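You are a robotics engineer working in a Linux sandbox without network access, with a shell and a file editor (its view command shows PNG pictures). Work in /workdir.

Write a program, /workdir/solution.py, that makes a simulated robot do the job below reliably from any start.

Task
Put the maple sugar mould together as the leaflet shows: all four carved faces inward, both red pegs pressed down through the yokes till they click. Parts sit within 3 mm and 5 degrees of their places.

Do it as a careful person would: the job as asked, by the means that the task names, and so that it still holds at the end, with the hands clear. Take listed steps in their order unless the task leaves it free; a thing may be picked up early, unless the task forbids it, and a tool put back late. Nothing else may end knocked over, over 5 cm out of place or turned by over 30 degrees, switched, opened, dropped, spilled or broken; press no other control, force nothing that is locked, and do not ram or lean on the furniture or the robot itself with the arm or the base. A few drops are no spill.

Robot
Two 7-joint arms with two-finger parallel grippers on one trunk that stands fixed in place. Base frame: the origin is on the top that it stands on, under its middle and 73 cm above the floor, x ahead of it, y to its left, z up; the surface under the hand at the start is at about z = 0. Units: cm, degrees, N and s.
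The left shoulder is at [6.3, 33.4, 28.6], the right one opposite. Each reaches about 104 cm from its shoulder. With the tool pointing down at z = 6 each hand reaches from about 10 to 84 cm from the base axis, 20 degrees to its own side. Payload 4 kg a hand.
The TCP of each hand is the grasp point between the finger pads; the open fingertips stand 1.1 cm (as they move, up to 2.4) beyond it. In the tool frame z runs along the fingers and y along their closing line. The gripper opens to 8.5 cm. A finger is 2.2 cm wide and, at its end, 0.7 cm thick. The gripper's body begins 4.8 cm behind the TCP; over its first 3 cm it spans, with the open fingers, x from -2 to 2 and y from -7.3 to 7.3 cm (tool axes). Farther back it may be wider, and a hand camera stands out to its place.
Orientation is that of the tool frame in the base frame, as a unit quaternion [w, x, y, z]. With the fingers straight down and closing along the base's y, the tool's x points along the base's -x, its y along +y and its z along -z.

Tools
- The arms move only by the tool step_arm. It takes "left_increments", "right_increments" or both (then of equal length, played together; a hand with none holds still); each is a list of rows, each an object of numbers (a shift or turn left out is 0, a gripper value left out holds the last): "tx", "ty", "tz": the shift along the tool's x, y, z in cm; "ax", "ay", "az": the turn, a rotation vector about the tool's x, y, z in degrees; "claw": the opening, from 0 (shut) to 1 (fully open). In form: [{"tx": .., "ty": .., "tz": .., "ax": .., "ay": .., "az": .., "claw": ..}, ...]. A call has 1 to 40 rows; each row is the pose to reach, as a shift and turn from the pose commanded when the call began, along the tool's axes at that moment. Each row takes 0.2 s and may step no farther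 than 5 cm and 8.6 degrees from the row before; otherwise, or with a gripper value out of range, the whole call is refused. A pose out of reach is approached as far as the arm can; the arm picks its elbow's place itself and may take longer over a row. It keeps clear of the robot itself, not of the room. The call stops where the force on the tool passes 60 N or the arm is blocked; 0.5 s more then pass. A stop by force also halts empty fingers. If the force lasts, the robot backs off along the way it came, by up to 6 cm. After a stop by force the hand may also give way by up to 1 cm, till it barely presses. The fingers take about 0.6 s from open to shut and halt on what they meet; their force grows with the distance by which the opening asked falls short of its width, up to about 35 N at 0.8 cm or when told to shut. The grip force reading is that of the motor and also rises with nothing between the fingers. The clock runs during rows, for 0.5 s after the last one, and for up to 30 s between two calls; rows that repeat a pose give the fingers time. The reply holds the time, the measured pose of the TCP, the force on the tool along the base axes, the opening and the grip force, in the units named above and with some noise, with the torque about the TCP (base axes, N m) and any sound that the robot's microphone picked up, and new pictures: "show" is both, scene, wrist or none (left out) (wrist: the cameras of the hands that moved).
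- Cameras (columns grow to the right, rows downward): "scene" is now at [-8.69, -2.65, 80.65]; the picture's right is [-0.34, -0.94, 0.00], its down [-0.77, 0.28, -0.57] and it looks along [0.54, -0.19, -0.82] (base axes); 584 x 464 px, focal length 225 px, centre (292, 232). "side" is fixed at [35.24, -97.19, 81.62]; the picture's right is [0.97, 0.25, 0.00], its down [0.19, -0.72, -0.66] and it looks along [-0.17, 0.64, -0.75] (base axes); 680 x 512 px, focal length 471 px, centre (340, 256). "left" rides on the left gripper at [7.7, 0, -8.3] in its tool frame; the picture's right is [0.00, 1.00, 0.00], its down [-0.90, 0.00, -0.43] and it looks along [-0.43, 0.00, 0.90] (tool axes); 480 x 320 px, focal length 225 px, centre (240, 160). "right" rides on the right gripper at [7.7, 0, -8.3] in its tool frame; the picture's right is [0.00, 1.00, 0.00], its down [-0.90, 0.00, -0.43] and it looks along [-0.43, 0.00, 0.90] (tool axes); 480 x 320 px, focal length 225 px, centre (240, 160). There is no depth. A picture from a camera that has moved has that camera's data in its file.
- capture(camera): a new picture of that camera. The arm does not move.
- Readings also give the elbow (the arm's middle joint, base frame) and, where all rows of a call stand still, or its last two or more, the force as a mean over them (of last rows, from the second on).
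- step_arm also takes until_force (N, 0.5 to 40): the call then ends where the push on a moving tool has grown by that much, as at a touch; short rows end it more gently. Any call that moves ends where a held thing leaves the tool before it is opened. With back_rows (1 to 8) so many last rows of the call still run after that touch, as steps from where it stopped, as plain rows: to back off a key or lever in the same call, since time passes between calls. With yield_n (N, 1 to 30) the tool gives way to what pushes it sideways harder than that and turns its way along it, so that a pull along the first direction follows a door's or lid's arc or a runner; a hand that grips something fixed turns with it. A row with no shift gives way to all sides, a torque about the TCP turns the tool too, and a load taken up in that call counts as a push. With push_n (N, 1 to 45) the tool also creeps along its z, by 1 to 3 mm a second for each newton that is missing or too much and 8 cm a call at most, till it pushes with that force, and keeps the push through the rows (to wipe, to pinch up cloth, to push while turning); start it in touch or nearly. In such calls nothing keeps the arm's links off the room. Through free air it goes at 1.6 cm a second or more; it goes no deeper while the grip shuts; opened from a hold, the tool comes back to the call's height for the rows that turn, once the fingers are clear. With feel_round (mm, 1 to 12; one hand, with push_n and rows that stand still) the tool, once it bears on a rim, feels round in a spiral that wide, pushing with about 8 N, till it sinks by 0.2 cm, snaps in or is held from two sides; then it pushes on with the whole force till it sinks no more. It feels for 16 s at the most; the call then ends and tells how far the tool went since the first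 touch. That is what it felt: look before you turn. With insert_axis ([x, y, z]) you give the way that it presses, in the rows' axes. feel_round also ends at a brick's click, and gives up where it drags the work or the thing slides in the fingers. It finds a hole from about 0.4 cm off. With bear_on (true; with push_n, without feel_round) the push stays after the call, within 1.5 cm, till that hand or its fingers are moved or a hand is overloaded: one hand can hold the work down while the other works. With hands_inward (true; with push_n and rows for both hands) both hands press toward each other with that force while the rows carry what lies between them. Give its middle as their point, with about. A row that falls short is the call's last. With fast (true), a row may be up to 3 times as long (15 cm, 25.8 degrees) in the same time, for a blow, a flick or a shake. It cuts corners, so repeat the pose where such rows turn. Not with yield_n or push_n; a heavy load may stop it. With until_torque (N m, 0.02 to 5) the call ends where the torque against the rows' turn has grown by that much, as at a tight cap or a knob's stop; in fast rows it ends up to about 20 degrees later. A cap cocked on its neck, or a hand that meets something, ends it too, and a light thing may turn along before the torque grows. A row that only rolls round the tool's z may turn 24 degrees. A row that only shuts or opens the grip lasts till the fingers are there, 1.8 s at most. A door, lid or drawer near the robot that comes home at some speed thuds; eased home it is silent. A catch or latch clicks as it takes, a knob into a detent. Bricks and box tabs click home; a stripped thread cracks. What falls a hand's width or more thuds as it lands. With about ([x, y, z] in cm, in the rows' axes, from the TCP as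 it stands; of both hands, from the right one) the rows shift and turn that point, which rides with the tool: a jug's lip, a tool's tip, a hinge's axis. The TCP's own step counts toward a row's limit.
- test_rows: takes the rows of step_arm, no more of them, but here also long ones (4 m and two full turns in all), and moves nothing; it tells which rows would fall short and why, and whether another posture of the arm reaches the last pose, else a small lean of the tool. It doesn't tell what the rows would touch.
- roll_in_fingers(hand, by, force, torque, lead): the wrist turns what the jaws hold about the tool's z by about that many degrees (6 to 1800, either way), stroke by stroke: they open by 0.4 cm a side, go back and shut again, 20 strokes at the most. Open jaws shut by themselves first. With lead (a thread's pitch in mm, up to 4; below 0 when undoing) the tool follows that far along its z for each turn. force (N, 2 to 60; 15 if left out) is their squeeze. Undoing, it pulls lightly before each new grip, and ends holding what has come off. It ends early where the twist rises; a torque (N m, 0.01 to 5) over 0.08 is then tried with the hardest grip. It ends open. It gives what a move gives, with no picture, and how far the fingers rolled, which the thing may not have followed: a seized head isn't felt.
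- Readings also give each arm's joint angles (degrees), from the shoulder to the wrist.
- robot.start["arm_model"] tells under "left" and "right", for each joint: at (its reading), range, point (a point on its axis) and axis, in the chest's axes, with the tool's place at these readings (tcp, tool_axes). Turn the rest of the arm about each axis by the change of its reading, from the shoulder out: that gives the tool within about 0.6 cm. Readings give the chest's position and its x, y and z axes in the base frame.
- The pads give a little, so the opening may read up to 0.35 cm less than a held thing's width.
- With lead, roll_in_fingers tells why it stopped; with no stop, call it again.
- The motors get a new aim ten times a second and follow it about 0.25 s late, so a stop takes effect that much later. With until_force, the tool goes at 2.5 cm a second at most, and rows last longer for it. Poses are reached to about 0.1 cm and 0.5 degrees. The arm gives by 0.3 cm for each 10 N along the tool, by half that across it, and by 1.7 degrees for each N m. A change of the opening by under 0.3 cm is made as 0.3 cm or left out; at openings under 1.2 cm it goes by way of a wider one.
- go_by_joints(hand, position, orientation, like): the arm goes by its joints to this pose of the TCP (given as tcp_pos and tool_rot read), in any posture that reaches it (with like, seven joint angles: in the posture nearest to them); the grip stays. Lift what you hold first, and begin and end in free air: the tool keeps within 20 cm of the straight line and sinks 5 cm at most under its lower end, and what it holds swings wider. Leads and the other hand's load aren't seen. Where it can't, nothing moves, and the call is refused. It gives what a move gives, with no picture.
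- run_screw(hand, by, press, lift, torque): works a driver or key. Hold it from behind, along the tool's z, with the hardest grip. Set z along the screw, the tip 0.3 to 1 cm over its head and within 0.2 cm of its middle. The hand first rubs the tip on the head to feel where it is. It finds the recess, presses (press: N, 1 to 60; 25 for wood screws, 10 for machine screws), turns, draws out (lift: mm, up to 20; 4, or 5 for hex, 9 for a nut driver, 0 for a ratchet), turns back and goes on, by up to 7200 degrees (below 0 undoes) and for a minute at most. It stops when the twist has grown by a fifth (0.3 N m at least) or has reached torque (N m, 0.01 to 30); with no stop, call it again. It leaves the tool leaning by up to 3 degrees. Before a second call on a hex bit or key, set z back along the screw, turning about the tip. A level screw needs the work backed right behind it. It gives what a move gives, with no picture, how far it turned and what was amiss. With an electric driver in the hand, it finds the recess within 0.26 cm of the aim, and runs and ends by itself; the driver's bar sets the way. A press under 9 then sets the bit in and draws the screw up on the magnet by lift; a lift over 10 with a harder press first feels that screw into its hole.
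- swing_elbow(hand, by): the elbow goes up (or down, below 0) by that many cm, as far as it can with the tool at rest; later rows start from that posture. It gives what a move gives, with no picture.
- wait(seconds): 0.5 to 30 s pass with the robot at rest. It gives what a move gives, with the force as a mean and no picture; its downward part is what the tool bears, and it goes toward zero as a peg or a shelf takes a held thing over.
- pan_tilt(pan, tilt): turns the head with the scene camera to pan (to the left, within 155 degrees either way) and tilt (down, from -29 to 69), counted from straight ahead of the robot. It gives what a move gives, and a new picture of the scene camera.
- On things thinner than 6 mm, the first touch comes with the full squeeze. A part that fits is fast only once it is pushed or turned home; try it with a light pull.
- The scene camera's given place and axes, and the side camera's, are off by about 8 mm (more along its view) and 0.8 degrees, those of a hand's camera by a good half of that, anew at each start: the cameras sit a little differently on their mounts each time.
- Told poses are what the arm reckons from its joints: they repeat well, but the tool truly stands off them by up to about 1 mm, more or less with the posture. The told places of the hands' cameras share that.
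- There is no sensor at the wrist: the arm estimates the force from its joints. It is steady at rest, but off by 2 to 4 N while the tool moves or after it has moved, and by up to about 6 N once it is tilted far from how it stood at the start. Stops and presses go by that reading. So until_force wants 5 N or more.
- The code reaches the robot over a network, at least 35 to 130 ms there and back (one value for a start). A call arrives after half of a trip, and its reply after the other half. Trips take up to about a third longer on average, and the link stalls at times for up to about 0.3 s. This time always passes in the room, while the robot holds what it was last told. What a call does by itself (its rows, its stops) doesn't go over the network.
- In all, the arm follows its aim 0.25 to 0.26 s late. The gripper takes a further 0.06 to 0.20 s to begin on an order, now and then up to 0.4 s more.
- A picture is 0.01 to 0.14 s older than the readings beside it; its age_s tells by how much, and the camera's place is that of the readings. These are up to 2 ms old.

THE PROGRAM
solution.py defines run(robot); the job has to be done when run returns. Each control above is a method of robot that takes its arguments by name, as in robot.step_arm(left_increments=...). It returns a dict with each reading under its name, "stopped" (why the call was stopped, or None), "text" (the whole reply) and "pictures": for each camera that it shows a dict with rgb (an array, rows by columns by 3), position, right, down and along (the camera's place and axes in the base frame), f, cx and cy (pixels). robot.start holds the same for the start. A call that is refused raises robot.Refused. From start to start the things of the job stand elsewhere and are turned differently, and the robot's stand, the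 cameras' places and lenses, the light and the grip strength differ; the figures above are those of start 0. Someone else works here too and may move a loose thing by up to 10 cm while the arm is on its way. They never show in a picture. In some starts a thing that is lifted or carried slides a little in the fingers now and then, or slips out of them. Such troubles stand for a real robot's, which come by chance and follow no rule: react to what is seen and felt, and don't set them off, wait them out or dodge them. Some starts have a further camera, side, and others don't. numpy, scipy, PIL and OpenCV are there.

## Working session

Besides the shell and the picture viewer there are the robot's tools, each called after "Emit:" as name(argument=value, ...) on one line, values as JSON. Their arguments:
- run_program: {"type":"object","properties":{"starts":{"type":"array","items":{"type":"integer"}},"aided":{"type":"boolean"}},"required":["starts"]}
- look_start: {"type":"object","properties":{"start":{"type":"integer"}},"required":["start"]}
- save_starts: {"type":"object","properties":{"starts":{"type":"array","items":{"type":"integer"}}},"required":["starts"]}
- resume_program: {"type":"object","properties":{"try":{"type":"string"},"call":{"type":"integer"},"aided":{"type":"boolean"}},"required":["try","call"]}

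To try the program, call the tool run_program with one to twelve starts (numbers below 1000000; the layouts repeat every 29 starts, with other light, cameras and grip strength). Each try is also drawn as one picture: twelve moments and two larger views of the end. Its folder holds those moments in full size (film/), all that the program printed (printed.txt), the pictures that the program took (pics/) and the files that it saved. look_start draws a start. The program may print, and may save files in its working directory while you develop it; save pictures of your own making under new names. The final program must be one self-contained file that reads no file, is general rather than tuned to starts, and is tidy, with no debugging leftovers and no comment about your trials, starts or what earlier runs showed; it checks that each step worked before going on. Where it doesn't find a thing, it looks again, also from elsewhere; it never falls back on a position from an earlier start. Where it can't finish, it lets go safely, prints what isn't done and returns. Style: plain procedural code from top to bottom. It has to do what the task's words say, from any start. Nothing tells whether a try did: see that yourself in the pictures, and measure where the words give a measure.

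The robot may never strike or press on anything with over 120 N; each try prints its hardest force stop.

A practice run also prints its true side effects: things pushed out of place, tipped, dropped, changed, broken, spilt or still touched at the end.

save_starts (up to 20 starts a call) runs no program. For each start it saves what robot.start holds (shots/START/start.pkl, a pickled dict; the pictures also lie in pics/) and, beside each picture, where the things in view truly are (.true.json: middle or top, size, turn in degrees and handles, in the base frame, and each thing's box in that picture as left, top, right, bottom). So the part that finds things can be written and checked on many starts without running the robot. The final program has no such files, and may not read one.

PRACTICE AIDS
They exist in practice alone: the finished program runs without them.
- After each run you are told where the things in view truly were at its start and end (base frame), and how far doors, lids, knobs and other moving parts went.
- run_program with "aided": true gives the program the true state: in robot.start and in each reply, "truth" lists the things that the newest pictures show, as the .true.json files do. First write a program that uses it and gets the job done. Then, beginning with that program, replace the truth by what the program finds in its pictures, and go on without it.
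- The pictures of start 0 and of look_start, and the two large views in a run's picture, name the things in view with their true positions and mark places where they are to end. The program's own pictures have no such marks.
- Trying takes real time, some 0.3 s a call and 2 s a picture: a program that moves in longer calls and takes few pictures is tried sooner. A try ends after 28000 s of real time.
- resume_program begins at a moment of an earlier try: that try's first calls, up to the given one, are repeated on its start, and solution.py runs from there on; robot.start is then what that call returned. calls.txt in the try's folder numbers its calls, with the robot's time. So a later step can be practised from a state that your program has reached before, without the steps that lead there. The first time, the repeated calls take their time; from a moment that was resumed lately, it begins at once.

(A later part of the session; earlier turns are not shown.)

```bash
cd /workdir && cat src/1_head.py src/2_shapes.py src/3_arm.py
```

```text
"""Puts the maple sugar mould together: sides, ends, yokes and pegs, in the leaflet's order.

Lengths are in cm and angles in degrees. A pose is a 4 x 4 matrix in the base frame.
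Everything is found with the two hand cameras, by fitting the edges of known shapes.
"""
import itertools

import cv2
import numpy as np
from scipy import fft, ndimage
from scipy.spatial import cKDTree
from scipy.spatial.transform import Rotation

HANDS = ("left", "right")
STATE = {}


# ---------------------------------------------------------------- poses

def pose(shift=(0, 0, 0), turn=(0, 0, 0)):
    """A pose from a shift and a rotation vector."""
    frame = np.eye(4)
    frame[:3, :3] = Rotation.from_rotvec(turn, degrees=True).as_matrix()
    frame[:3, 3] = shift
    return frame


def twist(frame):
    """The shift and the rotation vector of a pose, as six numbers."""
    return np.r_[frame[:3, 3], Rotation.from_matrix(frame[:3, :3]).as_rotvec(degrees=True)]


def inverse(frame):
    return np.linalg.inv(frame)


def apply(frame, points):
    return np.asarray(points, float) @ frame[:3, :3].T + frame[:3, 3]


def raised(frame, height):
    return pose((0, 0, height)) @ frame


def gap(first, second):
    """How far two poses are apart: distance and angle."""
    change = twist(inverse(first) @ second)
    return np.linalg.norm(change[:3]), np.linalg.norm(change[3:])


def pointing_down(place, yaw, tilt=0.0):
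    """A tool pose with the camera looking toward yaw and the fingers tilted that way."""
    return pose(place, (0, 0, yaw)) @ pose(turn=(0, 180 - tilt, 0))


def heading(way):
    return np.degrees(np.arctan2(way[1], way[0]))


def grid(*axes):
    return np.array(list(itertools.product(*axes)), float)


def unit(vectors):
    return vectors / np.maximum(np.linalg.norm(vectors, axis=-1, keepdims=True), 1e-9)


# ---------------------------------------------------------------- shapes
# Each shape stands on its own z = 0. Carved faces look along their own -y.

def box(x, y, z):
    """A convex solid is a list of planes: outward normal and distance."""
    return np.c_[np.r_[np.eye(3), -np.eye(3)], [x[1], y[1], z[1], -x[0], -y[0], -z[0]]]


def loop(corners):
    corners = [tuple(corner) for corner in corners]
    return list(zip(corners, corners[1:] + corners[:1]))


def oblong(x, y, z):
    return loop([(x[0], y[0], z), (x[1], y[0], z), (x[1], y[1], z), (x[0], y[1], z)])


def around(count):
    angles = np.arange(count) * 2 * np.pi / count
    return np.c_[np.cos(angles), np.sin(angles), np.zeros(count)]


def ring(centre, radius):
    count = 16 if radius < 0.5 else 40
    return loop(centre + around(count) * radius * (1 + 3.3 / count ** 2))


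def cone(low, high, low_radius, high_radius):
    slope = (high_radius - low_radius) / (high - low)
    walls = np.c_[around(12)[:, :2], np.full(12, -slope), np.full(12, 0.96 * (low_radius - slope * low))]
    return np.r_[walls, [[0, 0, 1, high], [0, 0, -1, -low]]]


def is_hidden(points, eye, solids):
    """Tells for each point whether a solid stands between it and the eye."""
    height = np.einsum("nk,spk->nsp", points, solids[..., :3]) - solids[..., 3] + 0.02
    climb = np.einsum("nk,spk->nsp", eye - points, solids[..., :3]) + 1e-9
    share = -height / climb
    return (np.where(climb < 0, share, 0).max(axis=2) < np.where(climb > 0, share, 1).min(axis=2)).any(axis=1)


def is_inside(points, solids, depth=0.0):
    return (np.einsum("nk,spk->nsp", points, solids[..., :3]) < solids[..., 3] - depth).all(axis=2).any(axis=1)


def along_edges(edges, spacing):
    """Points on edges, with each one's direction and the number of its edge."""
    points, ways, numbers = [], [], []
    for number, (first, second) in enumerate(np.array(edges, float)):
        count = max(1, int(np.linalg.norm(second - first) / spacing))
        points.append(first + np.arange(1, count + 1)[:, None] / (count + 1) * (second - first))
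        ways.append(np.tile(unit(second - first), (count, 1)))
        numbers.append(np.full(count, number))
    return np.concatenate(points), np.concatenate(ways), np.concatenate(numbers)


def shape(size, edges, solids, cones=(), bulk=None, spacing=0.2):
    size = np.array(size, float)
    solids = list(solids) + [cone(*numbers) for numbers in cones]
    planes = max(map(len, solids))
    solids = np.array([np.resize(solid, (planes, 4)) for solid in solids])
    body = grid(*(np.linspace(-1, 1, int(length / 1.2) + 2) * length / 2 for length in size)) + [0, 0, size[2] / 2]
    skin = along_edges(edges, 1.0)[0]
    return {"size": size, "edges": along_edges(edges, spacing), "solids": solids, "cones": cones,
            "skin": np.r_[skin, body[is_inside(body, solids, -0.01)]],
            "bulk": bulk or [(pose((0, 0, size[2] / 2)), size / 2, 0)]}


def base_shape():
    edges = oblong((-11, 11), (-5.5, 5.5), 2.2) + oblong((-11, 11), (-5.5, 5.5), 0)
    solids = [box((-11, 11), (-5.5, 5.5), (0, 1.4)), box((-11, 11), (-2.6, 2.6), (0, 2.2))]
    for s in (1, -1):
        edges += ring((7.5 * s, 0, 2.2), 0.44)
        edges += oblong((-10.05, 10.05), (2.6 * s, 4.2 * s), 2.2) + oblong((-10.05, 10.05), (2.6 * s, 4.2 * s), 1.4)
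        solids += [box((-11, 11), sorted((4.2 * s, 5.5 * s)), (0, 2.2)),
                   box(sorted((10.05 * s, 11 * s)), (-5.5, 5.5), (0, 2.2))]
    return shape((22, 11, 2.2), edges, solids, spacing=0.3)


def side_shape():
    half_top = [(6.45, 0.75), (6.45, -0.75), (5.75, -0.75), (5.75, -0.25), (4.25, -0.25), (4.25, -0.75)]
    edges = loop([(x, y, 6.6) for x, y in half_top] + [(-x, y, 6.6) for x, y in half_top[::-1]])
    edges += oblong((-10, 10), (-0.75, 0.75), 0)
    solids = [box((-4.25, 4.25), (-0.75, 0.75), (0, 6.6)), box((-6.45, 6.45), (-0.25, 0.75), (0, 6.6))]
    for s in (1, -1):
        edges += oblong((8.55 * s, 10 * s), (-0.75, 0.75), 6.6) + oblong((6.45 * s, 8.55 * s), (-0.75, 0.75), 5.6)
        edges += [((x * s, y, low), (x * s, y, 6.6))
                  for x, low in ((10, 0.3), (8.55, 5.6), (6.45, 5.6)) for y in (0.75, -0.75)]
        edges += [((x * s, -0.75, 0.3), (x * s, -0.75, 6.6)) for x in (4.25, 5.75)]
        solids += [box(sorted((a * s, b * s)), (-0.75, 0.75), (0, top))
                   for a, b, top in ((5.75, 6.45, 6.6), (5.75, 10, 5.6), (8.55, 10, 6.6))]
    return shape((20, 1.5, 6.6), edges, solids)


def end_shape():
    outline = [(-3.1, 0), (-3.1, 5.8), (-1.4, 7.8), (1.4, 7.8), (3.1, 5.8), (3.1, 0)]
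    edges = [edge for y in (0.7, -0.7) for edge in loop([(x, y, z) for x, z in outline])]
    edges += [((x, -0.7, z), (x, 0.7, z)) for x, z in outline]
    slope = unit(np.array([2.0, 0, 1.7]))
    slopes = [[s * slope[0], 0, slope[2], slope @ (3.1, 0, 5.8)] for s in (1, -1)]
    return shape((6.2, 1.4, 7.8), edges, [np.r_[box((-3.1, 3.1), (-0.7, 0.7), (0, 7.8)), slopes]],
                 bulk=[(pose((0, 0, top / 2)), np.array([x, 0.7, top / 2]), 0)
                       for x, top in ((3.1, 6.1), (2.7, 6.7), (2.2, 7.3), (1.7, 7.8))])


def yoke_shape():
    half = [(5.6, 3), (5.6, 0), (4.2, 0), (4.2, 1), (2.6, 1), (2.6, 0)]
    outline = half + [(-x, z) for x, z in half[::-1]]
    edges = [edge for y in (1, -1) for edge in loop([(x, y, z) for x, z in outline])]
    edges += [((x, -1, z), (x, 1, z)) for x, z in outline] + ring((0, 0, 3), 0.44) + ring((0, 0, 0), 0.44)
    solids = [box(x, (-1, 1), (low, 3))
              for x, low in (((-5.6, 5.6), 1), ((-2.6, 2.6), 0), ((4.2, 5.6), 0), ((-5.6, -4.2), 0))]
    return shape((11.2, 2, 3), edges, solids)


def peg_shape():
    edges = ring((0, 0, 9.5), 0.7) + ring((0, 0, 9.2), 1.0) + ring((0, 0, 7.7), 1.0) + ring((0, 0, 0.12), 0.27)
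    bulk = [(pose((0, 0, 8.6)), np.array([0, 0, 0.9]), 1.0), (pose((0, 0, 3.85)), np.array([0, 0, 3.85]), 0.4)]
    return shape((2, 2, 9.5), edges, [], [(0.35, 7.7, 0.4, 0.4), (7.7, 9.2, 1.0, 1.0)], bulk)


def block_shape():
    edges = oblong((-4.5, 4.5), (-2.2, 2.2), 3.2) + oblong((-4.5, 4.5), (-2.2, 2.2), 0)
    edges += [((x, y, 0), (x, y, 3.2)) for x in (-4.5, 4.5) for y in (-2.2, 2.2)]
    return shape((9, 4.4, 3.2), edges, [box((-4.5, 4.5), (-2.2, 2.2), (0, 3.2))], spacing=0.3)


def vessel_shape(height, foot, rim, handle=0.0):
    bulk = [(pose((0, 0, height / 2)), np.array([0, 0, height / 2]), rim + handle)]
    edges = ring((0, 0, height), rim) + ring((0, 0, 0), foot)
    return shape((2 * rim, 2 * rim, height), edges, [], [(0, height, foot, rim)], bulk, 0.5)


def leaflet_shape():
    """A sheet that faces its own -y and leans back on a stand; its dark plan of the mould helps to find it."""
    lean, length = pose((0, -9.6, 0.2), (-30, 0, 0)), 30.3
    edges = loop(apply(lean, [(-21, 0, 0), (21, 0, 0), (21, 0, length), (-21, 0, length)]))
    edges += 3 * loop(apply(lean, [(5.8, 0, 3.1), (19.5, 0, 3.1), (19.5, 0, 10.2), (5.8, 0, 10.2)]))
    front = -lean[:3, 1]
    wedge = np.r_[box((-21, 21), (-9.6, 5.6), (-1, 26.5)), [[*front, front @ lean[:3, 3]]]]
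    bulk = [(lean @ pose((0, 5, length / 2)), np.array([21, 5, length / 2]), 0),
            (pose((0, 5, 10)), np.array([21.0, 5, 10]), 0)]
    return shape((42, 19.3, 26.5), edges, [wedge], bulk=bulk, spacing=1.0)


SHAPES = {"base": base_shape(), "side": side_shape(), "end": end_shape(), "yoke": yoke_shape(),
          "peg": peg_shape(), "block": block_shape(), "tumbler": vessel_shape(10.5, 2.7, 3.6),
          "pitcher": vessel_shape(19, 5.0, 6.2, 1.5), "leaflet": leaflet_shape()}


def farthest(kind, first, second):
    """How far a point of a shape moves at the most between two poses."""
    skin = SHAPES[kind]["skin"]
    return np.linalg.norm(apply(first, skin) - apply(second, skin), axis=1).max()


# The height of the middle of a peg's head, and how far a peg stands above its place till it is pressed.
HEAD, PROUD = 8.6, 0.6

# Where the parts belong, in the base's own frame and in the order of the work.
PLACES = {"side": [pose((0, 3.4, 1.4)), pose((0, -3.4, 1.4), (0, 0, 180))],
          "end": [pose((5, 0, 2.2), (0, 0, -90)), pose((-5, 0, 2.2), (0, 0, 90))],
          "yoke": [pose((x, 0, 6), (0, 0, 90)) for x in (7.5, -7.5)],
          "peg": [pose((x, 0, 1.3)) for x in (7.5, -7.5)]}

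# ---------------------------------------------------------------- the arms' geometry

UPPER_ARM, FOREARM, WRIST_TO_TCP = 42.08, 31.44, 30.95
FULL_OPENING = 8.5
SWIVELS = np.arange(-70, 71, 10.0)


def read_arm_models(start):
    origin, axes = np.array(start["chest position"], float), np.array(start["chest axes"], float)
    STATE["arm"] = {}
    for hand in HANDS:
        model = start["arm_model"][hand]
        points = np.array(model["point"]) @ axes + origin
        ways = unit(np.array(model["axis"]) @ axes)
        STATE["arm"][hand] = {
            "at": np.array(model["at"]), "range": np.array(model["range"]), "points": points, "axes": ways,
            "crosses": np.cross(np.eye(3), ways[:, None]), "tcp": np.array(model["tcp"]) @ axes + origin,
            "tool": Rotation.from_matrix((np.array(model["tool_axes"]) @ axes).T).as_matrix(),
            "shoulder": np.r_[points[0, :2], points[1, 2]]}


def forward(hand, postures):
    """Tool poses, joint places and joint axes for rows of joint angles."""
    arm = STATE["arm"][hand]
    angles = np.radians(np.atleast_2d(postures) - arm["at"])[:, :, None, None]
    count = len(angles)
    turn, shift = np.tile(np.eye(3), (count, 1, 1)), np.zeros((count, 3))
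    places, axes = np.empty((count, 7, 3)), np.empty((count, 7, 3))
    turns = np.eye(3) + np.sin(angles) * arm["crosses"] + (1 - np.cos(angles)) * (arm["crosses"] @ arm["crosses"])
    for j in range(7):
        places[:, j] = turn @ arm["points"][j] + shift
        axes[:, j] = turn @ arm["axes"][j]
        turn = turn @ turns[:, j]
        shift = places[:, j] - turn @ arm["points"][j]
    tools = np.tile(np.eye(4), (count, 1, 1))
    tools[:, :3, :3], tools[:, :3, 3] = turn @ arm["tool"], turn @ arm["tcp"] + shift
    return tools, places, axes


def follow(hand, postures, tool, rounds=4):
    """Moves the joints as little as they can to reach a tool pose; also tells which postures got there."""
    postures = np.atleast_2d(postures)
    for _ in range(rounds):
        tools, places, axes = forward(hand, postures)
        turn = Rotation.from_matrix(tool[:3, :3] @ tools[:, :3, :3].transpose(0, 2, 1)).as_rotvec()
        miss = np.c_[tool[:3, 3] - tools[:, :3, 3], 20 * turn]
        lever = np.concatenate([np.cross(axes, tools[:, None, :3, 3] - places), 20 * axes], 2)
        step = lever @ np.linalg.solve(lever.transpose(0, 2, 1) @ lever + 0.05 * np.eye(6), miss[..., None])
        postures = postures + np.degrees(step[..., 0])
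    return postures, np.linalg.norm(miss, axis=1) < 0.1


def joint_room(hand, postures):
    """Degrees left to each joint's nearer end."""
    ends = STATE["arm"][hand]["range"]
    return np.minimum(postures - ends[:, 0], ends[:, 1] - postures)


def within_range(hand, postures):
    return (joint_room(hand, postures) > [8, 8, 8, 3.5, 8, 4, 8]).all(axis=-1)


def postures_for(hand, tool):
    """Joint angles that reach a tool pose, for a fan of elbow places."""
    mirror = np.diag([1.0, 1.0 if hand == "left" else -1.0, 1.0])
    wrist = mirror @ (tool[:3, 3] - WRIST_TO_TCP * tool[:3, 2] - STATE["arm"][hand]["shoulder"])
    reach = np.linalg.norm(wrist)
    if not 24 < reach < UPPER_ARM + FOREARM - 1:
        return np.zeros((0, 7))
    line = wrist / reach
    along = (UPPER_ARM ** 2 - FOREARM ** 2 + reach ** 2) / (2 * reach)
    up = unit(np.array([0, 0, 1.0]) - line * line[2])
    swivel = np.radians(SWIVELS)[:, None]
    elbow = along * line + np.sqrt(UPPER_ARM ** 2 - along ** 2) * (
        np.cos(swivel) * up + np.sin(swivel) * np.cross(line, up))
    q1, q2 = np.arctan2(elbow[:, 1], elbow[:, 0]), np.arccos(elbow[:, 2] / UPPER_ARM)
    q1, q2 = np.r_[q1, q1 + np.pi], np.r_[q2, -q2]
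    upper = Rotation.from_euler("ZY", np.c_[q1, q2])
    fore = upper.inv().apply(np.tile(unit(wrist - elbow), (2, 1)))
    q3, q4 = np.arctan2(fore[:, 1], fore[:, 0]), np.arccos(fore[:, 2])
    rest = (upper * Rotation.from_euler("ZY", np.c_[q3, q4])).inv().as_matrix() \
        @ mirror @ tool[:3, :3] @ mirror @ np.diag([-1.0, -1.0, 1.0])
    q5, q6 = np.arctan2(rest[:, 1, 2], rest[:, 0, 2]), np.arccos(np.clip(rest[:, 2, 2], -1, 1))
    q7 = np.arctan2(rest[:, 2, 1], -rest[:, 2, 0])
    postures, reached = follow(hand, np.degrees(np.c_[-q1, q2, q3, q4, q5, q6, q7]), tool)
    postures = (postures + 180) % 360 - 180
    return postures[reached & within_range(hand, postures)]


def strain(hand, postures):
    """A cost that grows as a posture twists, stretches or nears the joints' ends."""
    near = np.maximum(0, [25, 20, 25, 9, 25, 14, 25] - joint_room(hand, postures))
    return (near ** 2 @ [0.2, 0.2, 0.2, 2, 0.2, 0.6, 0.2] + 0.3 * np.abs(postures[:, 2]) + 0.2 * np.abs(postures[:, 4])
            + np.maximum(0, np.abs(postures[:, 0]) - 100) + np.maximum(0, 40 - postures[:, 3])
            + np.maximum(0, 25 - postures[:, 5]))


def fingertip(opening):
    """How far the fingertips stand beyond the TCP."""
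    return np.sqrt(5.7 ** 2 - (opening / 2 - 0.6) ** 2) - 3.3


def hand_balls(opening):
    """The gripper and wrist as balls (x, y, z, radius) in the tool frame."""
    half, tip = opening / 2, fingertip(opening)
    finger = [grid((-1.1, 0, 1.1), (half, half + 0.7), [tip], [0]),
              grid((-1.1, 0, 1.1), (half, half + 1.3), tip - np.array([0.7, 1.6, 2.6, 3.6]), [0])]
    knuckle = [np.interp(opening, (0, 3.4, 8.5), way) for way in ((4.8, 5.6, 6.1), (-6.0, -6.8, -8.3))]
    for y, z in np.linspace((half + 1.8, tip - 4.9), knuckle, 4):
        finger.append(grid((-0.7, 0.7), [y], [z], [1.3]))
    finger = np.concatenate(finger)
    return np.concatenate([
        finger, finger * [1, -1, 1, 1], grid([0], (-2.2, 0, 2.2), (-6.8, -8.5), [2.1]),
        grid([0], [0], (-12, -15, -18, -21, -24), [4.0]), grid([0], [0], (-28, -31), [5.2]),
        grid([-4.0], [0], (-9.5, -11), [2.1]), [[8.3, 0, -9.7, 2.4], [5.5, 0, -11.3, 1.2]],
        grid([6.5], (-2.7, 0, 2.7), [-14.8], [2.1])])


def arm_balls(places):
    """Centres of balls along the upper arm and the forearm."""
    share = np.linspace(0, 1, 8)[1:, None]
    return np.concatenate([places[:, None, a] + share * (places[:, None, b] - places[:, None, a])
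                           for a, b in ((1, 3), (3, 5))], 1)


# ---------------------------------------------------------------- keeping clear

def rod(first, second, radius):
    """An obstacle is a pose, half sizes and a radius that rounds it about its z."""
    first, second = np.array(first, float), np.array(second, float)
    frame = pose((first + second) / 2)
    frame[:3, :3] = Rotation.align_vectors([second - first], [[0, 0, 1]])[0].as_matrix()
    return frame, np.array([0, 0, np.linalg.norm(second - first) / 2]), radius


def fixed_robot():
    """The mast with its foot, bracket and head, and the arms' columns."""
    found = [rod((0, 0, 0), (0, 0, 8), 5.0), (pose((-2.2, 0, 9)), np.array([7.0, 0.3, 2.0]), 2.8),
             rod((0, 0, 10), (-16, 0, 75), 2.2), rod((-13, 0, 68), (-13, 0, 92), 9.0)]
    for hand in HANDS:
        x, y, z = STATE["arm"][hand]["shoulder"]
        found += [rod((x, y, 0), (x, y, z - 8), 4.9), rod((x, y, z - 8), (x, y, z + 5), 6.3)]
    return found


def other_hand(hand):
    return HANDS[hand == "left"]


def robot_obstacles(hand, posture=None):
    """What of the robot this hand must keep clear of, with the other arm as it is now or in a given posture."""
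    other = other_hand(hand)
    tools, places, _ = forward(other, joints(other) if posture is None else posture)
    elbow, wrist = places[0, 3], places[0, 5]
    found = fixed_robot() + [rod(places[0, 1], elbow + 5 * unit(elbow - places[0, 1]), 6.5),
                             rod(elbow, wrist + 5 * unit(wrist - elbow), 6.5),
                             rod(*apply(tools[0], [(0, 0, -36), (0, 0, -17)]), 6.5),
                             rod(*apply(tools[0], [(2, 0, -17), (2, 0, 2.5)]), 9.5)]
    return [(frame, half + [0, 0, 0.5], radius + 0.5) for frame, half, radius in found]


def thing_obstacles(skip=()):
    found = []
    for thing in STATE["things"]:
        if not thing["hand"] and not any(thing is other for other in skip):
            found += [(thing["pose"] @ frame, half, radius) for frame, half, radius in SHAPES[thing["kind"]]["bulk"]]
    return found


def distance_to(obstacles, points):
    nearest = np.full(points.shape[:-1], 99.0)
    for frame, half, radius in obstacles:
        out = np.abs((points - frame[:3, 3]) @ frame[:3, :3]) - half
        flat = np.hypot(np.maximum(out[..., 0], 0), np.maximum(out[..., 1], 0)) \
            + np.minimum(np.maximum(out[..., 0], out[..., 1]), 0) - radius
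        nearest = np.minimum(nearest, np.hypot(np.maximum(flat, 0), np.maximum(out[..., 2], 0))
                             + np.minimum(np.maximum(flat, out[..., 2]), 0))
    return nearest


def tool_clearance(tools, balls, obstacles):
    """The least distance from balls that ride on the tool to the obstacles, for each tool pose."""
    tools = np.reshape(tools, (-1, 4, 4))
    points = balls[:, :3] @ tools[:, :3, :3].transpose(0, 2, 1) + tools[:, None, :3, 3]
    return (distance_to(obstacles, points) - balls[:, 3]).min(axis=1)


def surroundings():
    """The table, and the bounds that keep the arms off the walls ahead and to the left."""
    slab = np.array([200.0, 200.0, 50.0])
    return [(pose((0, 0, -50)), slab, 0), (pose((258, 0, 50)), slab, 0), (pose((0, 268, 50)), slab, 0)]


def all_obstacles(hand):
    return robot_obstacles(hand) + thing_obstacles() + surroundings()


def arm_clearance(hand, postures, balls, obstacles):
    """The least distance of the arm's links from the obstacles, and of the hand from its own upper arm."""
    tools, places, _ = forward(hand, postures)
    centres = arm_balls(places)
    links = (distance_to(obstacles, centres[:, 2:]) - 5.2).min(axis=1)
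    low = balls[balls[:, 2] > -22]
    points = low[:, :3] @ tools[:, :3, :3].transpose(0, 2, 1) + tools[:, None, :3, 3]
    way = (places[:, 3] - places[:, 1])[:, None]
    points = points - places[:, None, 1]
    share = np.clip((points * way).sum(axis=2, keepdims=True) / UPPER_ARM ** 2, 0, 1)
    own = (np.linalg.norm(points - share * way, axis=2) - low[:, 3] - 5.5).min(axis=1)
    return np.minimum(links, own)


def carried_balls(hand, opening=None):
    """The hand as it is now, with what it holds."""
    balls = hand_balls(width(hand) if opening is None else opening)
    for thing in STATE["things"]:
        if thing["hand"] == hand:
            balls = np.r_[balls, load_balls(thing["kind"], thing["held"])]
    return balls


def load_balls(kind, held):
    skin = apply(held, SHAPES[kind]["skin"])
    return np.c_[skin, np.zeros(len(skin))]


def clearance(hand, postures, balls, obstacles):
    return np.minimum(tool_clearance(forward(hand, postures)[0], balls, obstacles),
                      arm_clearance(hand, postures, balls, obstacles))


# ---------------------------------------------------------------- moving

def call(control, **arguments):
    """Runs one of the robot's controls and keeps its readings."""
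    reply = getattr(STATE["robot"], control)(**arguments)
    if "left_tcp_pos" in reply:
        STATE["reading"] = reply
    return reply


def joints(hand):
    return np.array(STATE["reading"][hand + "_joint angles"], float)


def width(hand):
    return STATE["reading"][hand + "_width"]


def force(hand):
    return np.array(STATE["reading"][hand + "_contact_force"], float)


def tool_pose(hand):
    frame = pose(STATE["reading"][hand + "_tcp_pos"])
    frame[:3, :3] = Rotation.from_quat(np.roll(STATE["reading"][hand + "_tool_rot"], -1)).as_matrix()
    return frame


def rows_through(hand, targets, stride=3.0, turn=6.0):
    """Rows that lead in straight lines through tool poses."""
    rows, origin = [], inverse(tool_pose(hand))
    last = np.eye(4)
    for target in targets:
        target = origin @ target
        change = twist(inverse(last) @ target)
        count = int(np.ceil(max(np.linalg.norm(change[:3]) / stride, np.linalg.norm(change[3:]) / turn, 1)))
        for share in np.arange(1, count + 1) / count:
            numbers = twist(last @ pose(change[:3] * share, change[3:] * share))
            rows.append(dict(zip(("tx", "ty", "tz", "ax", "ay", "az"), map(float, numbers))))
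        last = target
    return rows


def step(hand, rows, **options):
    return call("step_arm", **{hand + "_increments": rows}, **options)


def move(hand, *targets, stride=3.0, turn=6.0, **options):
    """Moves the tool in straight lines; tells whether it went all the way without a stop."""
    rows = rows_through(hand, targets, stride, turn)
    if len(rows) > 40:
        return move(hand, *targets, stride=min(stride * 1.3, 4.9), turn=min(turn * 1.3, 8.5), **options)
    reply = step(hand, rows, **options)
    return not reply["stopped"] and "out of reach" not in reply["text"]


def set_opening(hand, opening):
    step(hand, [{"claw": float(np.clip(opening / FULL_OPENING, 0, 1))}] * 2)


def joint_line(first, second):
    return np.linspace(first, second, int(np.abs(second - first).max() / 3) + 2)


def route(hand, goal):
    """Postures that lead to the goal along straight lines of the joints; empty if there is no way.

    Two trees of such lines grow from the start and from the goal till they meet.
    """
    balls, obstacles, ends = carried_balls(hand), all_obstacles(hand), np.array([joints(hand), goal])
    room = clearance(hand, ends, balls, obstacles)

    def advance(first, second):
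        line = joint_line(first, second)
        needed = np.minimum(2.5, (room - 0.3 + 0.05 * np.abs(line[:, None] - ends).max(axis=2)).min(axis=1))
        blocked = np.flatnonzero(clearance(hand, line, balls, obstacles) < needed)
        return (line[max(blocked[0] - 2, 0)], False) if len(blocked) else (second, True)

    if advance(*ends)[1]:
        return [goal]
    random = np.random.default_rng(0)
    aims = ends[0] + np.clip(random.normal(0.5, 0.5, (900, 1)), 0, 1) * (goal - ends[0]) \
        + random.normal(size=(900, 7)) * [30, 20, 20, 25, 20, 25, 40] * np.linspace(0.3, 1.3, 900)[:, None]
    aims = aims[within_range(hand, aims) & (forward(hand, aims)[0][:, 2, 2] < -0.3)]
    trees = [[[end]] for end in ends]
    for number, aim in enumerate(aims[clearance(hand, aims, balls, obstacles) > 5][:200]):
        for tree in trees[::(-1) ** number]:
            branch = min(tree, key=lambda branch: np.linalg.norm(branch[-1] - aim))
            aim, arrived = advance(branch[-1], aim)
            tree.append(branch + [aim])
        if arrived:
            stops, kept = trees[0][-1] + trees[1][-1][-2::-1], [0]
            while kept[-1] < len(stops) - 1:
                kept.append(next(k for k in range(len(stops) - 1, 0, -1)
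                                 if k == kept[-1] + 1 or advance(stops[kept[-1]], stops[k])[1]))
            return [stops[k] for k in kept[1:]]
    return []


def go_by_joints(hand, posture, splits=2):
    """One straight line of the joints; if the robot refuses it, it is tried in halves."""
    tool = forward(hand, posture)[0][0]
    try:
        return not call("go_by_joints", hand=hand, position=tool[:3, 3].tolist(), like=posture.tolist(),
                        orientation=np.roll(Rotation.from_matrix(tool[:3, :3]).as_quat(), 1).tolist())["stopped"]
    except STATE["robot"].Refused:
        if not splits:
            return None
    return go_by_joints(hand, (joints(hand) + posture) / 2, splits - 1) and go_by_joints(hand, posture, splits - 1)


def travel(hand, goal):
    """Takes the arm to a posture. Gives True if it got there, False if it was stopped, None if there is no way."""
    arrived = None
    for stop in route(hand, goal):
        arrived = go_by_joints(hand, stop)
        if not arrived:
            break
    return arrived


def ranked_postures(hand, tool, margin=2.0):
    """Clear postures for a tool pose, the easiest first."""
    postures = postures_for(hand, tool)
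    if len(postures):
        postures = postures[clearance(hand, postures, carried_balls(hand), all_obstacles(hand)) > margin]
    return postures[np.argsort(strain(hand, postures) + 0.08 * np.abs(postures - joints(hand)).sum(axis=1))]


def go_to(hand, tool):
    return any(travel(hand, posture) for posture in ranked_postures(hand, tool)[:3])
```

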